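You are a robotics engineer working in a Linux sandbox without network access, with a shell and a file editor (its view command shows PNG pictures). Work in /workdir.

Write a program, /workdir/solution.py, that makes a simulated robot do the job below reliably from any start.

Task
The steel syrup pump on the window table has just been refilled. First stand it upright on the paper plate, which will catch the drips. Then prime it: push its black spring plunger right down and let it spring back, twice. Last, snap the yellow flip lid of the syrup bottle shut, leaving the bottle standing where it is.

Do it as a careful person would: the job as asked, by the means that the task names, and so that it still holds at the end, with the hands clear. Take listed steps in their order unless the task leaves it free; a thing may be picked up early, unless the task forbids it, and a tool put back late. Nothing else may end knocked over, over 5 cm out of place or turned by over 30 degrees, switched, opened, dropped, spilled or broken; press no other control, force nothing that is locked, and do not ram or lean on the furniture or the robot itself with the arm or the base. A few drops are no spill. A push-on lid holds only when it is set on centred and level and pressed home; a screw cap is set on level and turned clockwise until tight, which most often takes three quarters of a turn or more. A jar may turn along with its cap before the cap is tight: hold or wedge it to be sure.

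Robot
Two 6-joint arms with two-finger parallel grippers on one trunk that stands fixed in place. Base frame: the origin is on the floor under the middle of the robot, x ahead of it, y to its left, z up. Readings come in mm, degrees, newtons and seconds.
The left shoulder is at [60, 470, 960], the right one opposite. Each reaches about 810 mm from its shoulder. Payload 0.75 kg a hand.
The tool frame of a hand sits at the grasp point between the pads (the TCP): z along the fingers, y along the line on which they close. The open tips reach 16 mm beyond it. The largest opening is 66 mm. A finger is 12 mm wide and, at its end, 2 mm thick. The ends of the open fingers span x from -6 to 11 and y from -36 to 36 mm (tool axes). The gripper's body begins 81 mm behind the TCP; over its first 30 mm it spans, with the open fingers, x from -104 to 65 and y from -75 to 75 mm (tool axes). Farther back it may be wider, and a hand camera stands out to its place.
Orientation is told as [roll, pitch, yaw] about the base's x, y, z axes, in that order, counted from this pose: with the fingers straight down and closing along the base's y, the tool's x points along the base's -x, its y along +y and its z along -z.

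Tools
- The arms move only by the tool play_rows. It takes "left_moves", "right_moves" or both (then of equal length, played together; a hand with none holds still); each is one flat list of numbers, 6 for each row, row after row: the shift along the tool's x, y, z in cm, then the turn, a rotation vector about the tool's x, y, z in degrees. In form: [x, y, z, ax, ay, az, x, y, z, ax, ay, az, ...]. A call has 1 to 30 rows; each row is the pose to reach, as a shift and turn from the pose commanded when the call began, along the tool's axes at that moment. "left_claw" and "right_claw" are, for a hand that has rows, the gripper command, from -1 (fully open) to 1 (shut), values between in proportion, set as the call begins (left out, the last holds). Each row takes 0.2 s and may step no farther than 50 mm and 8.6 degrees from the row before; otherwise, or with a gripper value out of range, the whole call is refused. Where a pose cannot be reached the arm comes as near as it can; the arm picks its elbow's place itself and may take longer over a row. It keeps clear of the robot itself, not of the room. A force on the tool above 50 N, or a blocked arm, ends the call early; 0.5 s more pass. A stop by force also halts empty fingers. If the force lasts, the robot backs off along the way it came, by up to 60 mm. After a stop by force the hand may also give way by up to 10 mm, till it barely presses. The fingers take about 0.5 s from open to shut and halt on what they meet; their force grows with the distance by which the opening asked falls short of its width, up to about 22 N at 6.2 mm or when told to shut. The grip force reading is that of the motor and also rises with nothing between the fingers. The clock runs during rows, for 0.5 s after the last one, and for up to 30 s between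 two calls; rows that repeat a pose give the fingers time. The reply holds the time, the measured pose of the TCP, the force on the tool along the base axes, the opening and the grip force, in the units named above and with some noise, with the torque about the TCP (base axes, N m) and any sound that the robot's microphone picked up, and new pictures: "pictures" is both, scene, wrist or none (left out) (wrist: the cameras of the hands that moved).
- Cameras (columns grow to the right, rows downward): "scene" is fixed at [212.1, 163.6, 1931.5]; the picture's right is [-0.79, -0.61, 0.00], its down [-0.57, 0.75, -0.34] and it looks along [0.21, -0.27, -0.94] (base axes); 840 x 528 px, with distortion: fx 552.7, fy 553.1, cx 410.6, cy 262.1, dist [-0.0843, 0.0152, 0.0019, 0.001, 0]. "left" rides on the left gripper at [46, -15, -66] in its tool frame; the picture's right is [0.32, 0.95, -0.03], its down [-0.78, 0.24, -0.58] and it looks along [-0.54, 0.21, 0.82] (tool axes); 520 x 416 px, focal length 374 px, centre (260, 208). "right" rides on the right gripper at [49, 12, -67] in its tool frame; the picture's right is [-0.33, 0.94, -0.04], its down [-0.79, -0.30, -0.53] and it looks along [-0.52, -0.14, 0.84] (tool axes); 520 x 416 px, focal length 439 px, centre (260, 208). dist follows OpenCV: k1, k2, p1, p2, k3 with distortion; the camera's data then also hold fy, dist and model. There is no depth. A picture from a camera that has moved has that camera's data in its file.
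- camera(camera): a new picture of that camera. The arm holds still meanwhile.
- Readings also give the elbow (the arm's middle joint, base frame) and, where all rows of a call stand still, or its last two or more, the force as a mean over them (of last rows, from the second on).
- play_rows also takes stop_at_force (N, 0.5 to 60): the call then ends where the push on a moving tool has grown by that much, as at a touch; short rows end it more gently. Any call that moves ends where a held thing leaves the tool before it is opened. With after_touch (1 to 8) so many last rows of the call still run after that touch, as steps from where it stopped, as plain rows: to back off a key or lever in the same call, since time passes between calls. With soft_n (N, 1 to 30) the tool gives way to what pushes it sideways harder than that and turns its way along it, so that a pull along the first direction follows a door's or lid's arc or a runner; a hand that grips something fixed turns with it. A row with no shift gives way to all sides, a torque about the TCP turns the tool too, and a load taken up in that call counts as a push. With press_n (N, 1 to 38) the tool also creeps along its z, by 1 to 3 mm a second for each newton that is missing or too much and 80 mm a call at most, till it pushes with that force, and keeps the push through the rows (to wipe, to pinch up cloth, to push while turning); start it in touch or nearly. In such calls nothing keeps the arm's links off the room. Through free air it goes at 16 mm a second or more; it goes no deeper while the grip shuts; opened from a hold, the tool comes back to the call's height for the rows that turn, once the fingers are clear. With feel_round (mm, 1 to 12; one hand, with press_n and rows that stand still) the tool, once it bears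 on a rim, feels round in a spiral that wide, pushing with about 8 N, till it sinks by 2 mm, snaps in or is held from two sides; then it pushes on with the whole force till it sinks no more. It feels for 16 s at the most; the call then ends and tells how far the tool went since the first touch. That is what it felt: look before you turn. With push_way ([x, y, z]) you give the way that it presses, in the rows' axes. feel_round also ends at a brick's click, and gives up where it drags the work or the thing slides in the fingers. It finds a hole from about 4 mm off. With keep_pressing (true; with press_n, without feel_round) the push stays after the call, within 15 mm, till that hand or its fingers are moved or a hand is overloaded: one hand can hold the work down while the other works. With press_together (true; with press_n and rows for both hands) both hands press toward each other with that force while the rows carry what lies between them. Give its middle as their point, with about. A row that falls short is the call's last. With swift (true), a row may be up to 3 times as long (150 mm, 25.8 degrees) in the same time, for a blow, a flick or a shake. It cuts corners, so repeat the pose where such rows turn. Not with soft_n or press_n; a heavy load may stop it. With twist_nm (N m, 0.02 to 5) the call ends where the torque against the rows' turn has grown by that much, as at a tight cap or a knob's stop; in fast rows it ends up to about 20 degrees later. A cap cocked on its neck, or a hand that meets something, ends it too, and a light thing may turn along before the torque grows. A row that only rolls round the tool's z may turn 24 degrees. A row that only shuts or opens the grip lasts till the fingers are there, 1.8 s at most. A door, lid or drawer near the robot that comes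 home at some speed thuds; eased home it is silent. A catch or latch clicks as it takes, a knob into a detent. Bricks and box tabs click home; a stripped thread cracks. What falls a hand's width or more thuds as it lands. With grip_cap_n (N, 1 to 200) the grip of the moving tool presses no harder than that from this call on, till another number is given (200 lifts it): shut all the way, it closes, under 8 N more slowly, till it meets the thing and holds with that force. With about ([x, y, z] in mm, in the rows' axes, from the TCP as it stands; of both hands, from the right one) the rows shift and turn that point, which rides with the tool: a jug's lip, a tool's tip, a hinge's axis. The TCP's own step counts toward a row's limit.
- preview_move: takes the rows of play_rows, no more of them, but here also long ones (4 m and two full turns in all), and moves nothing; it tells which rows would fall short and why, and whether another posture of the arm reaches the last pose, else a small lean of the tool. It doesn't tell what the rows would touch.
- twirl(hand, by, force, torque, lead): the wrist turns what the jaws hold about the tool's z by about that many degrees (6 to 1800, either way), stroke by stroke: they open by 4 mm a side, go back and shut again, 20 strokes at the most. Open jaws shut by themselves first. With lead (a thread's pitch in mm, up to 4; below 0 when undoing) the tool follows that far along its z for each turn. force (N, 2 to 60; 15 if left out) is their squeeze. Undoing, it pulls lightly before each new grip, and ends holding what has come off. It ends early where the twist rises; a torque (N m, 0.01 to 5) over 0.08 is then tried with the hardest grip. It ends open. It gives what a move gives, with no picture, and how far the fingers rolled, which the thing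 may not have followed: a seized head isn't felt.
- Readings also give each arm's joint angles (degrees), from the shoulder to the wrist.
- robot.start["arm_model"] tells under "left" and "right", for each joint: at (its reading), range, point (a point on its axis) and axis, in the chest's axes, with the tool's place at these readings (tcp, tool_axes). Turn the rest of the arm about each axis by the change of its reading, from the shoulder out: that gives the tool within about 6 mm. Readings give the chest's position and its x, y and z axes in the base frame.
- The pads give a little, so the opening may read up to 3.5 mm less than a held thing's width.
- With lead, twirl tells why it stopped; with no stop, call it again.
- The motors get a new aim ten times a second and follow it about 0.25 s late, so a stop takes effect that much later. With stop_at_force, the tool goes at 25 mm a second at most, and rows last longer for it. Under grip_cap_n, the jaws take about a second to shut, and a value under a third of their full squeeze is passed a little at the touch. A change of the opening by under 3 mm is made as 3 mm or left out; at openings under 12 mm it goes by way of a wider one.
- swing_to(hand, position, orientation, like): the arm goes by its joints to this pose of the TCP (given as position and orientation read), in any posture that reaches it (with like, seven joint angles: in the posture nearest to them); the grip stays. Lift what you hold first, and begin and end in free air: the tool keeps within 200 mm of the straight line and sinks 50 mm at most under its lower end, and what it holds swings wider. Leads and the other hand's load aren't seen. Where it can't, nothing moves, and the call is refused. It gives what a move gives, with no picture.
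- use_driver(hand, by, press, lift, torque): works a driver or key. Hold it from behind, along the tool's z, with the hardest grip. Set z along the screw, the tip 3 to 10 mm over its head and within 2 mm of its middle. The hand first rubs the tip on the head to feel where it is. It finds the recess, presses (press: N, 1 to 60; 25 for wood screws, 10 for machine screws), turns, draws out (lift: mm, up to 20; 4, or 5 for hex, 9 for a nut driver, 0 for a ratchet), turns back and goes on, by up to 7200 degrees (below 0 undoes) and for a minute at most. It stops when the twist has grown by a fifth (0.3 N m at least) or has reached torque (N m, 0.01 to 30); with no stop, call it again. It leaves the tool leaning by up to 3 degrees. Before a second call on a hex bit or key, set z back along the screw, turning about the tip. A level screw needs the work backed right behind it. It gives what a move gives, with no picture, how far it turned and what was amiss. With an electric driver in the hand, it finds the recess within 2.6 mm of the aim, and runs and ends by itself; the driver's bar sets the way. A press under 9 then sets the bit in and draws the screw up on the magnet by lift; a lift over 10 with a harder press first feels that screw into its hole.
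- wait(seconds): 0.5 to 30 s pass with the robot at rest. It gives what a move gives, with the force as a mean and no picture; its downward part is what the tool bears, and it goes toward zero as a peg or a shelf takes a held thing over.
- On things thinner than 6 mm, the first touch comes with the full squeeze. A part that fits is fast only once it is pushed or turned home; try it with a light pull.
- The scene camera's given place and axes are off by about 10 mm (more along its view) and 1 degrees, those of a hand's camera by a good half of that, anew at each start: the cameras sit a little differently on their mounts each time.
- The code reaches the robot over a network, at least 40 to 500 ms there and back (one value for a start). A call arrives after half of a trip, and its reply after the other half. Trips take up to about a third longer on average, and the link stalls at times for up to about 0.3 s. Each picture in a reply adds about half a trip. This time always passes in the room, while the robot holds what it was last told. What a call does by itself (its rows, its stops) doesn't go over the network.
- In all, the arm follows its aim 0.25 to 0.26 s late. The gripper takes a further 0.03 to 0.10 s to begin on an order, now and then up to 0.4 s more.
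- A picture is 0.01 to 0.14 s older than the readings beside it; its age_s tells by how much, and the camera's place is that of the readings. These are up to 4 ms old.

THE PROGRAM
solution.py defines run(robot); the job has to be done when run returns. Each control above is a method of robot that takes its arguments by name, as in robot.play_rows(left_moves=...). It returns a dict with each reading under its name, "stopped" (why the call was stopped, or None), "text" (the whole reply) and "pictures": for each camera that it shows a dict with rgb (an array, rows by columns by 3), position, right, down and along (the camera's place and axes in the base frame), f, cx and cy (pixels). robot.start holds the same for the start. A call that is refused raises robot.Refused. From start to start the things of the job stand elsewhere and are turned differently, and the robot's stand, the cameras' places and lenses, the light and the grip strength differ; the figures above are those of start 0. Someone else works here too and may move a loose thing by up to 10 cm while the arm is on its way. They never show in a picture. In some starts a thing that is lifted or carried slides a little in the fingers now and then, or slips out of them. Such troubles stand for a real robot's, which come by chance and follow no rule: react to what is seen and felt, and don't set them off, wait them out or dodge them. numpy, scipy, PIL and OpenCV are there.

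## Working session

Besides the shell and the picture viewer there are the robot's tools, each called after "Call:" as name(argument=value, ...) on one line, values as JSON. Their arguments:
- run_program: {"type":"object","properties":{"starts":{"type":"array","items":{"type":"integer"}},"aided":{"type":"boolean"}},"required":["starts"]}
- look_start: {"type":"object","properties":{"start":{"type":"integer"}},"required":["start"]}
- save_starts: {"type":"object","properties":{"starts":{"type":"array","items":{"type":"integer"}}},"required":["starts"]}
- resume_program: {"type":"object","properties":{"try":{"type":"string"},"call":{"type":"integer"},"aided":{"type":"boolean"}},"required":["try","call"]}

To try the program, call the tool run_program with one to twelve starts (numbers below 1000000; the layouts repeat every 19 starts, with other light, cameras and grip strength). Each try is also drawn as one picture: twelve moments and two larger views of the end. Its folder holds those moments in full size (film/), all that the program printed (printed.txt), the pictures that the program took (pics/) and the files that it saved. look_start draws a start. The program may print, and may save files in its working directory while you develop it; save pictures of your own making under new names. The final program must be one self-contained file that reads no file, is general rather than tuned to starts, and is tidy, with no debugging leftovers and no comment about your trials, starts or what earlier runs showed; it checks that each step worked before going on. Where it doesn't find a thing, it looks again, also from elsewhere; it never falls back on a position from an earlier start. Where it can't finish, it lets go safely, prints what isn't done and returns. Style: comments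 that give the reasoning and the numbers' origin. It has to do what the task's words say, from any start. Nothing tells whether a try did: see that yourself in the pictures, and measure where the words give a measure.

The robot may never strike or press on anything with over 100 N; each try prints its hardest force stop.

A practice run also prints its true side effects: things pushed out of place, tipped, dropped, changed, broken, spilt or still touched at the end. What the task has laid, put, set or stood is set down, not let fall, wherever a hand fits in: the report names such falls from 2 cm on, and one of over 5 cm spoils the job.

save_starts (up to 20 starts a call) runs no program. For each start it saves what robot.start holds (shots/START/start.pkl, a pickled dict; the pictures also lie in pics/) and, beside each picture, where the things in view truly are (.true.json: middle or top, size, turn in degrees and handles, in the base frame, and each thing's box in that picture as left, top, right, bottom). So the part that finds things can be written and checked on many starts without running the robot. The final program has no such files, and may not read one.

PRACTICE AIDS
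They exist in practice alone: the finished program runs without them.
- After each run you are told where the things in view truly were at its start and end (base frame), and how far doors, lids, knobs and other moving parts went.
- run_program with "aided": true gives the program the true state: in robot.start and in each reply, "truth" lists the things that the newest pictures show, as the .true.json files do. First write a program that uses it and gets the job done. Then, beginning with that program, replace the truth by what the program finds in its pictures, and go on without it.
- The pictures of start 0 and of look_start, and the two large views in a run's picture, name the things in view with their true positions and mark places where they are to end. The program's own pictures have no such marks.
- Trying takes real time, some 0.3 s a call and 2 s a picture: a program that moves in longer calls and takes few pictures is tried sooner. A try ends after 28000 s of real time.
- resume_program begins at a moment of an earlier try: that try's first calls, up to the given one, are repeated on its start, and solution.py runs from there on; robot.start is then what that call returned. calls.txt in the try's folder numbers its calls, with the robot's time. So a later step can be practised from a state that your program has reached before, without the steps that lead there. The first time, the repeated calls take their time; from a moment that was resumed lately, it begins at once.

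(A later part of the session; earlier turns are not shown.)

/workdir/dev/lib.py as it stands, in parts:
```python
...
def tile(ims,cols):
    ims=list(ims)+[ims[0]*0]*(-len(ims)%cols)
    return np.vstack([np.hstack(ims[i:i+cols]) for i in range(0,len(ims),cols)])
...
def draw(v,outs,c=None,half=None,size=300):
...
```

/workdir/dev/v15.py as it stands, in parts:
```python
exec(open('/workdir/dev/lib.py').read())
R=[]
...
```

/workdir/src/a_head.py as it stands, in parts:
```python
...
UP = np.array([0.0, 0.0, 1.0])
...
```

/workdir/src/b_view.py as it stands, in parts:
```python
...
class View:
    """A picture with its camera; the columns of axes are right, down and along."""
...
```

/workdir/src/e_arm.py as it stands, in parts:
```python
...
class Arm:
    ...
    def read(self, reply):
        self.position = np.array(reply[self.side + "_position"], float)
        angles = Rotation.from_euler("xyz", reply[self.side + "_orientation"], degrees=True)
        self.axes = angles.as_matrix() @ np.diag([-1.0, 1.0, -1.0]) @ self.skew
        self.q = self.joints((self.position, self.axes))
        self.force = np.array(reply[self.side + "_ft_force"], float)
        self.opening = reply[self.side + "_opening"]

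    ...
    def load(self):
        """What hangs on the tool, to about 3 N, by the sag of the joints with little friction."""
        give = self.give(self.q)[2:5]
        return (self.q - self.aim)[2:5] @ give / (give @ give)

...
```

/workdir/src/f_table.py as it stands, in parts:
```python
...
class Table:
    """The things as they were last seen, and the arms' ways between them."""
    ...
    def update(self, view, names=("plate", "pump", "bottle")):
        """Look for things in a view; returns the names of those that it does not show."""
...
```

Call:
run_program(starts=[224,225,226,227,228,229,230,31415,271828,602214,777001,918273])

```text
start 224: the program ran to its end; ended at 293 s after 138 calls; force stops 0; side effects: none; picture: runs/034_start224/film.png
truly, at the start (base frame, mm): maple syrup pump middle [509.0, -183.0, 878.0], turned 99.0 degrees; paper plate middle [571.0, 36.0, 788.0], turned -42.0 degrees; maple syrup pump head middle [530.0, -179.0, 1002.0], slid to -0.0 (shut 0.0, open 13.0); cane syrup bottle flip lid middle [415.0, 123.0, 948.0], turned to 123.0 degrees (shut 0.0, open 150.0); cane syrup bottle middle [385.0, 126.0, 856.0], turned -96.0 degrees
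truly, at the end (base frame, mm): maple syrup pump middle [545.0, 32.0, 885.0], turned 102.0 degrees; paper plate middle [571.0, 37.0, 788.0], turned -42.0 degrees; maple syrup pump head middle [567.0, 37.0, 1009.0], slid to -0.0 (shut 0.0, open 13.0); cane syrup bottle flip lid middle [384.0, 126.0, 938.0], turned to -0.0 degrees (shut 0.0, open 150.0)
truly, parts that move: maple syrup pump head slides from 0 (shut) to 13 (open) mm: -0 at the start, -0 to 13 on the way, -0 at the end; cane syrup bottle flip lid turns from 0 (shut) to 150 (open) degrees: 123 at the start, -0 to 123.1 on the way, -0 at the end

start 225: the program ran to its end; ended at 309 s after 147 calls; force stops 0; side effects: none; picture: runs/034_start225/film.png
truly, at the start (base frame, mm): maple syrup pump middle [500.0, -204.0, 873.0], turned -161.0 degrees; paper plate middle [554.0, 42.0, 783.0], turned -59.0 degrees; maple syrup pump head middle [493.0, -184.0, 997.0], slid to -0.0 (shut 0.0, open 13.0); cane syrup bottle flip lid middle [384.0, 115.0, 944.0], turned to 120.0 degrees (shut 0.0, open 150.0); cane syrup bottle middle [354.0, 116.0, 851.0], turned -92.0 degrees
truly, at the end (base frame, mm): maple syrup pump middle [560.0, 19.0, 880.0], turned -133.0 degrees; paper plate middle [554.0, 42.0, 783.0], turned -59.0 degrees; maple syrup pump head middle [544.0, 34.0, 1004.0], slid to -0.0 (shut 0.0, open 13.0); cane syrup bottle flip lid middle [354.0, 116.0, 933.0], turned to -0.0 degrees (shut 0.0, open 150.0)
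truly, parts that move: maple syrup pump head slides from 0 (shut) to 13 (open) mm: -0 at the start, -0 to 13 on the way, -0 at the end; cane syrup bottle flip lid turns from 0 (shut) to 150 (open) degrees: 120 at the start, -0 to 120.1 on the way, -0 at the end
Trying to stand the pump on the plate: the pump has slid in the fingers.

start 226: the program ran to its end; ended at 286 s after 128 calls; force stops 1, the hardest at 50 N; side effects: none; picture: runs/034_start226/film.png
truly, at the start (base frame, mm): maple syrup pump middle [520.0, -203.0, 873.0], turned -92.0 degrees; paper plate middle [578.0, 17.0, 783.0], turned 101.0 degrees; maple syrup pump head middle [499.0, -202.0, 997.0], slid to -0.0 (shut 0.0, open 13.0); cane syrup bottle flip lid middle [411.0, 115.0, 949.0], turned to 116.3 degrees (shut 0.0, open 150.0); cane syrup bottle middle [381.0, 118.0, 853.0], turned -96.0 degrees
truly, at the end (base frame, mm): maple syrup pump middle [592.0, 4.0, 881.0], turned -115.0 degrees; paper plate middle [578.0, 17.0, 783.0], turned 101.0 degrees; maple syrup pump head middle [572.0, 14.0, 1004.0], slid to -0.0 (shut 0.0, open 13.0); cane syrup bottle flip lid middle [381.0, 118.0, 937.0], turned to -0.0 degrees (shut 0.0, open 150.0)
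truly, parts that move: maple syrup pump head slides from 0 (shut) to 13 (open) mm: -0 at the start, -0 to 13 on the way, -0 at the end; cane syrup bottle flip lid turns from 0 (shut) to 150 (open) degrees: 116.3 at the start, -0 to 116.3 on the way, -0 at the end

start 227: the program ran to its end; ended at 240 s after 127 calls; force stops 0; side effects: none; picture: runs/034_start227/film.png
truly, at the start (base frame, mm): maple syrup pump middle [518.0, -313.0, 875.0], turned 12.0 degrees; paper plate middle [587.0, -98.0, 785.0], turned 7.0 degrees; maple syrup pump head middle [523.0, -334.0, 999.0], slid to -0.0 (shut 0.0, open 13.0); cane syrup bottle flip lid middle [419.0, -13.0, 946.0], turned to 109.0 degrees (shut 0.0, open 150.0); cane syrup bottle middle [393.0, -11.0, 852.0], turned -95.0 degrees
truly, at the end (base frame, mm): maple syrup pump middle [563.0, -94.0, 882.0], turned 73.0 degrees; paper plate middle [587.0, -98.0, 785.0], turned 7.0 degrees; maple syrup pump head middle [584.0, -100.0, 1006.0], slid to -0.0 (shut 0.0, open 13.0); cane syrup bottle flip lid middle [393.0, -11.0, 933.0], turned to -0.0 degrees (shut 0.0, open 150.0)
truly, parts that move: maple syrup pump head slides from 0 (shut) to 13 (open) mm: -0 at the start, -0 to 13 on the way, -0 at the end; cane syrup bottle flip lid turns from 0 (shut) to 150 (open) degrees: 109 at the start, -0 to 109.1 on the way, -0 at the end

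start 228: the program ran to its end; ended at 245 s after 122 calls; force stops 0; side effects: none; picture: runs/034_start228/film.png
truly, at the start (base frame, mm): maple syrup pump middle [528.0, -258.0, 873.0], turned 90.0 degrees; paper plate middle [562.0, -27.0, 783.0], turned 119.0 degrees; maple syrup pump head middle [550.0, -258.0, 996.0], slid to -0.0 (shut 0.0, open 13.0); cane syrup bottle flip lid middle [398.0, 43.0, 950.0], turned to 124.0 degrees (shut 0.0, open 150.0); cane syrup bottle middle [366.0, 42.0, 854.0], turned -88.0 degrees
truly, at the end (base frame, mm): maple syrup pump middle [532.0, -34.0, 880.0], turned 97.0 degrees; paper plate middle [562.0, -27.0, 783.0], turned 119.0 degrees; maple syrup pump head middle [554.0, -32.0, 1003.0], slid to -0.0 (shut 0.0, open 13.0); cane syrup bottle flip lid middle [366.0, 42.0, 940.0], turned to -0.0 degrees (shut 0.0, open 150.0)
truly, parts that move: maple syrup pump head slides from 0 (shut) to 13 (open) mm: -0 at the start, -0 to 13 on the way, -0 at the end; cane syrup bottle flip lid turns from 0 (shut) to 150 (open) degrees: 124 at the start, -0 to 126.7 on the way, -0 at the end

start 229: the program ran to its end; ended at 268 s after 128 calls; force stops 0; side effects: none; picture: runs/034_start229/film.png
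truly, at the start (base frame, mm): maple syrup pump middle [527.0, -63.0, 869.0], turned 7.0 degrees; paper plate middle [563.0, 139.0, 779.0], turned 128.0 degrees; maple syrup pump head middle [530.0, -85.0, 992.0], slid to -0.0 (shut 0.0, open 13.0); cane syrup bottle flip lid middle [393.0, 224.0, 943.0], turned to 148.6 degrees (shut 0.0, open 150.0); cane syrup bottle middle [356.0, 223.0, 852.0], turned -88.0 degrees
truly, at the end (base frame, mm): maple syrup pump middle [563.0, 162.0, 876.0], turned -27.0 degrees; paper plate middle [564.0, 138.0, 779.0], turned 128.0 degrees; maple syrup pump head middle [554.0, 142.0, 999.0], slid to -0.0 (shut 0.0, open 13.0); cane syrup bottle flip lid middle [355.0, 222.0, 939.0], turned to -0.0 degrees (shut 0.0, open 150.0); cane syrup bottle middle [356.0, 222.0, 852.0], turned -88.0 degrees
truly, parts that move: maple syrup pump head slides from 0 (shut) to 13 (open) mm: -0 at the start, -0 to 13 on the way, -0 at the end; cane syrup bottle flip lid turns from 0 (shut) to 150 (open) degrees: 148.6 at the start, 0 to 148.7 on the way, -0 at the end

start 230: the program ran to its end; ended at 312 s after 167 calls; force stops 1, the hardest at 50 N; side effects: none; picture: runs/034_start230/film.png
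truly, at the start (base frame, mm): maple syrup pump middle [519.0, -45.0, 869.0], turned -44.0 degrees; paper plate middle [570.0, 179.0, 779.0], turned 161.0 degrees; maple syrup pump head middle [504.0, -61.0, 992.0], slid to -0.0 (shut 0.0, open 13.0); cane syrup bottle flip lid middle [407.0, 266.0, 944.0], turned to 120.0 degrees (shut 0.0, open 150.0); cane syrup bottle middle [377.0, 269.0, 848.0], turned -95.0 degrees
truly, at the end (base frame, mm): maple syrup pump middle [589.0, 187.0, 876.0], turned -68.0 degrees; paper plate middle [572.0, 178.0, 779.0], turned 161.0 degrees; maple syrup pump head middle [569.0, 178.0, 999.0], slid to -0.0 (shut 0.0, open 13.0); cane syrup bottle flip lid middle [376.0, 269.0, 933.0], turned to -0.0 degrees (shut 0.0, open 150.0); cane syrup bottle middle [377.0, 269.0, 848.0], turned -95.0 degrees
truly, parts that move: maple syrup pump head slides from 0 (shut) to 13 (open) mm: -0 at the start, -0 to 13 on the way, -0 at the end; cane syrup bottle flip lid turns from 0 (shut) to 150 (open) degrees: 120 at the start, -0 to 120.1 on the way, -0 at the end

start 31415: the program ran to its end; ended at 238 s after 126 calls; force stops 0; side effects: none; picture: runs/034_start31415/film.png
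truly, at the start (base frame, mm): maple syrup pump middle [569.0, -107.0, 871.0], turned 167.0 degrees; paper plate middle [584.0, 116.0, 781.0], turned -140.0 degrees; maple syrup pump head middle [574.0, -86.0, 995.0], slid to -0.0 (shut 0.0, open 13.0); cane syrup bottle flip lid middle [418.0, 183.0, 959.0], turned to 133.7 degrees (shut 0.0, open 150.0); cane syrup bottle middle [381.0, 181.0, 859.0], turned -87.0 degrees
truly, at the end (base frame, mm): maple syrup pump middle [578.0, 89.0, 879.0], turned 171.0 degrees; paper plate middle [584.0, 116.0, 781.0], turned -140.0 degrees; maple syrup pump head middle [582.0, 111.0, 1002.0], slid to -0.0 (shut 0.0, open 13.0); cane syrup bottle flip lid middle [381.0, 181.0, 950.0], turned to -0.0 degrees (shut 0.0, open 150.0); cane syrup bottle middle [381.0, 181.0, 859.0], turned -87.0 degrees
truly, parts that move: maple syrup pump head slides from 0 (shut) to 13 (open) mm: -0 at the start, -0 to 13 on the way, -0 at the end; cane syrup bottle flip lid turns from 0 (shut) to 150 (open) degrees: 133.7 at the start, -0 to 133.8 on the way, -0 at the end

start 271828: the program ran to its end; ended at 271 s after 126 calls; force stops 0; side effects: none; picture: runs/034_start271828/film.png
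truly, at the start (base frame, mm): maple syrup pump middle [514.0, -89.0, 876.0], turned 163.0 degrees; paper plate middle [562.0, 125.0, 786.0], turned -130.0 degrees; maple syrup pump head middle [521.0, -68.0, 1000.0], slid to -0.0 (shut 0.0, open 13.0); cane syrup bottle flip lid middle [392.0, 220.0, 945.0], turned to 143.1 degrees (shut 0.0, open 150.0); cane syrup bottle middle [357.0, 222.0, 856.0], turned -93.0 degrees
truly, at the end (base frame, mm): maple syrup pump middle [548.0, 102.0, 883.0], turned 161.0 degrees; paper plate middle [562.0, 125.0, 786.0], turned -130.0 degrees; maple syrup pump head middle [555.0, 123.0, 1007.0], slid to -0.0 (shut 0.0, open 13.0); cane syrup bottle flip lid middle [356.0, 222.0, 940.0], turned to -0.0 degrees (shut 0.0, open 150.0); cane syrup bottle middle [357.0, 222.0, 856.0], turned -93.0 degrees
truly, parts that move: maple syrup pump head slides from 0 (shut) to 13 (open) mm: -0 at the start, -0 to 13 on the way, -0 at the end; cane syrup bottle flip lid turns from 0 (shut) to 150 (open) degrees: 143.1 at the start, -0 to 143.1 on the way, -0 at the end

start 602214: the program ran to its end; ended at 240 s after 129 calls; force stops 0; side effects: none; picture: runs/034_start602214/film.png
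truly, at the start (base frame, mm): maple syrup pump middle [509.0, -142.0, 871.0], turned 78.0 degrees; paper plate middle [574.0, 82.0, 781.0], turned -102.0 degrees; maple syrup pump head middle [531.0, -147.0, 994.0], slid to -0.0 (shut 0.0, open 13.0); cane syrup bottle flip lid middle [403.0, 176.0, 952.0], turned to 123.1 degrees (shut 0.0, open 150.0); cane syrup bottle middle [370.0, 179.0, 854.0], turned -95.0 degrees
truly, at the end (base frame, mm): maple syrup pump middle [547.0, 86.0, 878.0], turned 78.0 degrees; paper plate middle [573.0, 81.0, 781.0], turned -102.0 degrees; maple syrup pump head middle [569.0, 81.0, 1001.0], slid to -0.0 (shut 0.0, open 13.0); cane syrup bottle flip lid middle [370.0, 179.0, 941.0], turned to -0.0 degrees (shut 0.0, open 150.0); cane syrup bottle middle [370.0, 179.0, 854.0], turned -95.0 degrees
truly, parts that move: maple syrup pump head slides from 0 (shut) to 13 (open) mm: -0 at the start, -0 to 13 on the way, -0 at the end; cane syrup bottle flip lid turns from 0 (shut) to 150 (open) degrees: 123.1 at the start, -0 to 123.2 on the way, -0 at the end

start 777001: the program ran to its end; ended at 267 s after 129 calls; force stops 0; side effects: none; picture: runs/034_start777001/film.png
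truly, at the start (base frame, mm): maple syrup pump middle [509.0, -183.0, 878.0], turned 99.0 degrees; paper plate middle [571.0, 36.0, 788.0], turned -42.0 degrees; maple syrup pump head middle [530.0, -179.0, 1002.0], slid to -0.0 (shut 0.0, open 13.0); cane syrup bottle flip lid middle [415.0, 123.0, 948.0], turned to 123.0 degrees (shut 0.0, open 150.0); cane syrup bottle middle [385.0, 126.0, 856.0], turned -96.0 degrees
truly, at the end (base frame, mm): maple syrup pump middle [550.0, 32.0, 885.0], turned 100.0 degrees; paper plate middle [570.0, 36.0, 788.0], turned -42.0 degrees; maple syrup pump head middle [572.0, 36.0, 1009.0], slid to -0.0 (shut 0.0, open 13.0); cane syrup bottle flip lid middle [384.0, 126.0, 938.0], turned to -0.0 degrees (shut 0.0, open 150.0)
truly, parts that move: maple syrup pump head slides from 0 (shut) to 13 (open) mm: -0 at the start, -0 to 13 on the way, -0 at the end; cane syrup bottle flip lid turns from 0 (shut) to 150 (open) degrees: 123 at the start, -0 to 123.1 on the way, -0 at the end

start 918273: the program ran to its end; ended at 260 s after 124 calls; force stops 0; side effects: none; picture: runs/034_start918273/film.png
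truly, at the start (base frame, mm): maple syrup pump middle [514.0, -103.0, 868.0], turned 116.0 degrees; paper plate middle [550.0, 126.0, 778.0], turned -19.0 degrees; maple syrup pump head middle [534.0, -93.0, 992.0], slid to -0.0 (shut 0.0, open 13.0); cane syrup bottle flip lid middle [393.0, 205.0, 954.0], turned to 133.3 degrees (shut 0.0, open 150.0); cane syrup bottle middle [357.0, 205.0, 854.0], turned -90.0 degrees
truly, at the end (base frame, mm): maple syrup pump middle [534.0, 113.0, 875.0], turned 122.0 degrees; paper plate middle [550.0, 124.0, 778.0], turned -19.0 degrees; maple syrup pump head middle [553.0, 124.0, 999.0], slid to -0.0 (shut 0.0, open 13.0); cane syrup bottle flip lid middle [357.0, 205.0, 946.0], turned to -0.0 degrees (shut 0.0, open 150.0); cane syrup bottle middle [357.0, 205.0, 854.0], turned -90.0 degrees
truly, parts that move: maple syrup pump head slides from 0 (shut) to 13 (open) mm: -0 at the start, -0 to 13 on the way, -0 at the end; cane syrup bottle flip lid turns from 0 (shut) to 150 (open) degrees: 133.3 at the start, -0 to 133.4 on the way, -0 at the end
```

```bash
cd /workdir && cat > dev/m2.py <<'EOF'
import glob,cv2,numpy as np,os,json,sys
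exec(open('/workdir/dev/lib.py').read())
ims=[]
for d in sorted(glob.glob('runs/033_*')+glob.glob('runs/034_*')):
    P=sorted(glob.glob(d+'/pics/*.png')); sc=[i for i,p in enumerate(P) if 'scene' in p]
    # the two hand pictures before the last but one scene picture follow the strokes
    k=sc[-2]; row=[cv2.resize(cv2.imread(P[i]),(160,128),interpolation=cv2.INTER_AREA) for i in (k-2,k-1)]
    j=json.load(open(P[sc[-1]][:-3]+'json')); j['rgb']=cv2.imread(P[sc[-1]])[...,::-1]
    v=View(j); t=Table(None,[]); t.update(v,['plate','pump'])
    row.append(np.ascontiguousarray(draw(v,[],t.plate+20*UP,150,128)[...,::-1])); im=np.hstack(row)
    cv2.putText(im,d.split('start')[1],(2,12),0,.45,(0,255,255),1); ims.append(im)
cv2.imwrite('pics/m2.png',tile(ims,3))
EOF
python dev/m2.py
```

```text
(no output)
```

View /workdir/pics/m2.png

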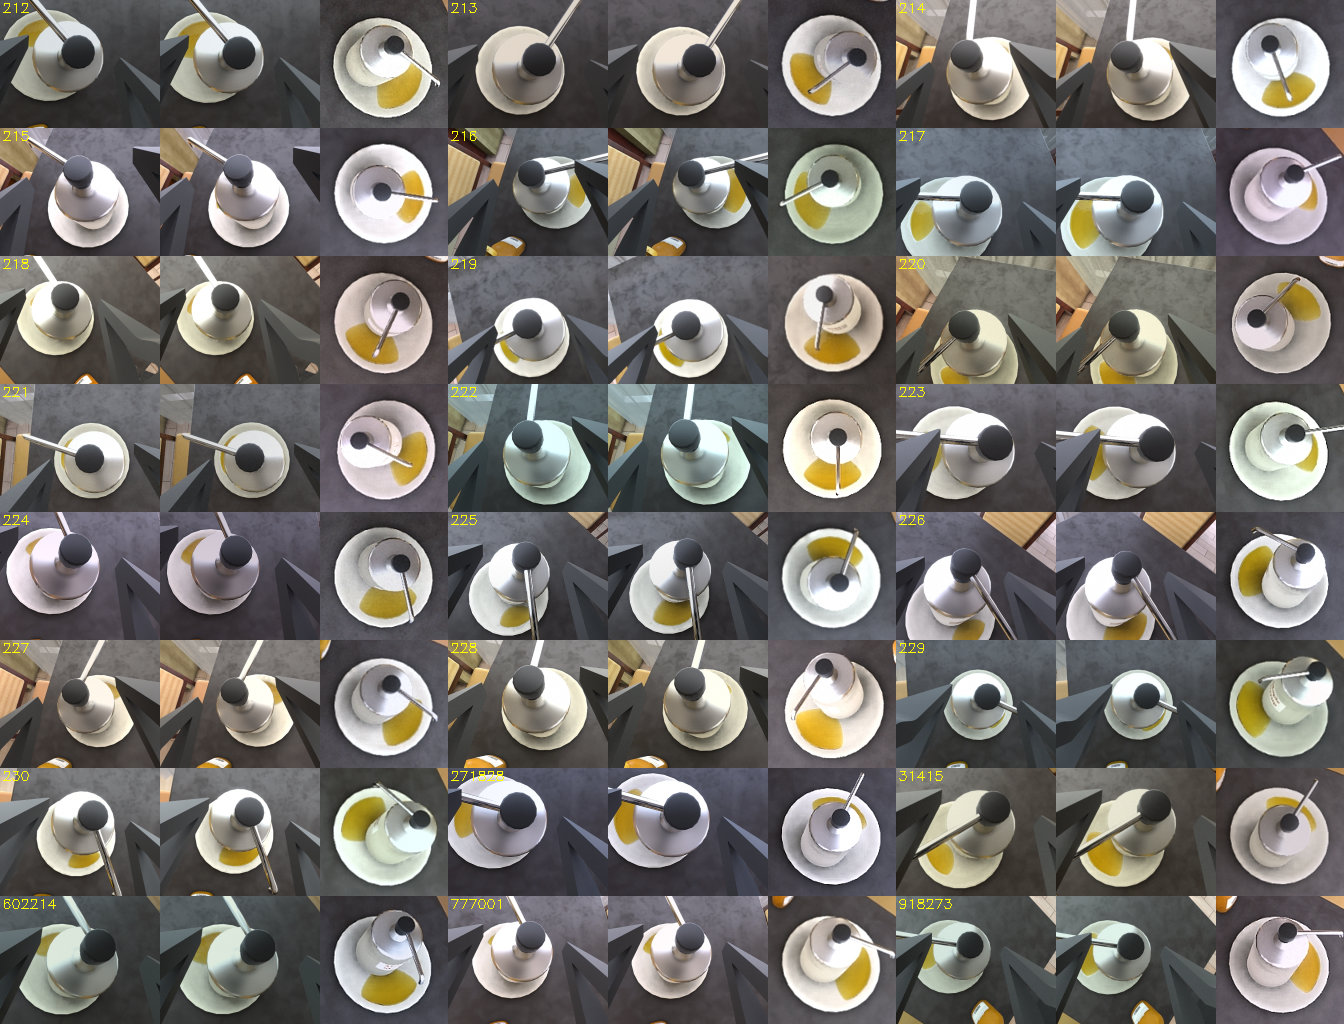

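View /workdir/runs/034_start230/film.png

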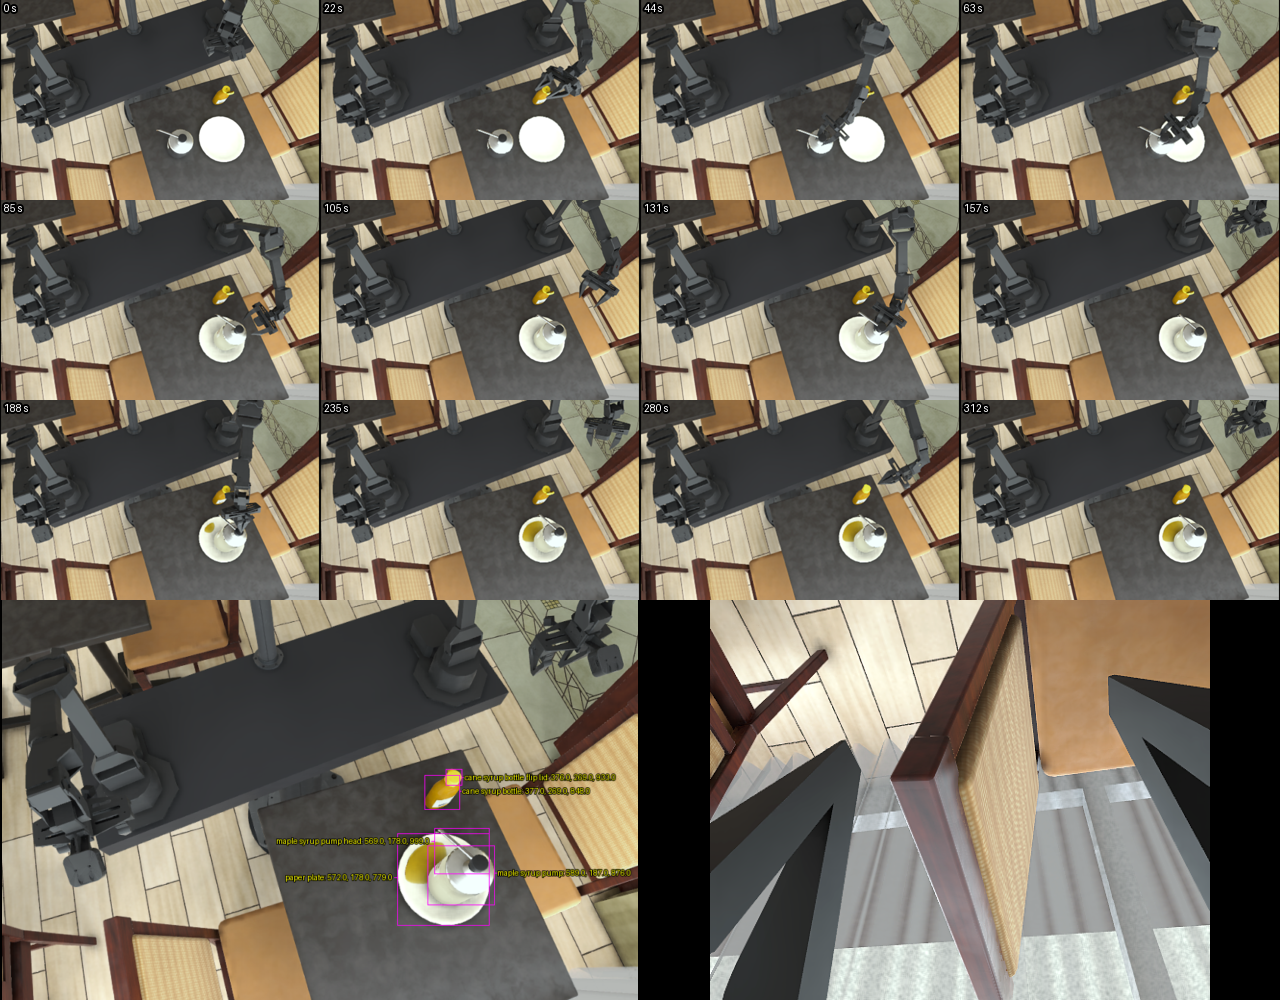

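```bash
cd /workdir && cmp solution.py runs/034_start918273/solution.py && cmp solution.py runs/033_start212/solution.py && echo same; grep -n -E "^(import|from) " solution.py; grep -n -E "open\(|pickle|json|truth|dbg|sleep" solution.py; grep -n -i -E "(#|\"\"\").*(trial|\bstarts?\b|\bruns?\b|layout|earlier|tried)" solution.py; for d in runs/033_* runs/034_*; do echo -n "$(basename $d):$(ls $d/pics/*scene.png | wc -l) "; done; echo; cat runs/033_*/printed.txt runs/034_*/printed.txt
```

```text
same
10:import contextlib
11:import itertools
12:from collections import namedtuple
14:import cv2
15:import numpy as np
16:from scipy.spatial.transform import Rotation
181:        """For each shift of an outline, how well the picture's edges run along it."""
248:# the end runs from x = -0.9 to 9.2 at z = 16.1, and the slopes are per mm back from it.
476:    """The best fit, and its quality, that starts from these caps and (hinge, angle) pairs."""
578:    """Evenly spaced values from start to end, the first left out."""
583:    """Postures from start to end, so many that no joint moves the hand by much over step mm."""
938:# hold or lower it.  So the fingers start dipped, and lift by coming up to about level.
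969:    """The best level way from the posture start to over target, or None."""
033_start212:9 033_start213:9 033_start214:9 033_start215:9 033_start216:13 033_start217:9 033_start218:9 033_start219:9 033_start220:9 033_start221:9 033_start222:9 033_start223:9 034_start224:10 034_start225:11 034_start226:9 034_start227:9 034_start228:9 034_start229:10 034_start230:13 034_start271828:9 034_start31415:9 034_start602214:9 034_start777001:9 034_start918273:9 
Trying to stand the pump on the plate: the pump has slid in the fingers.
```

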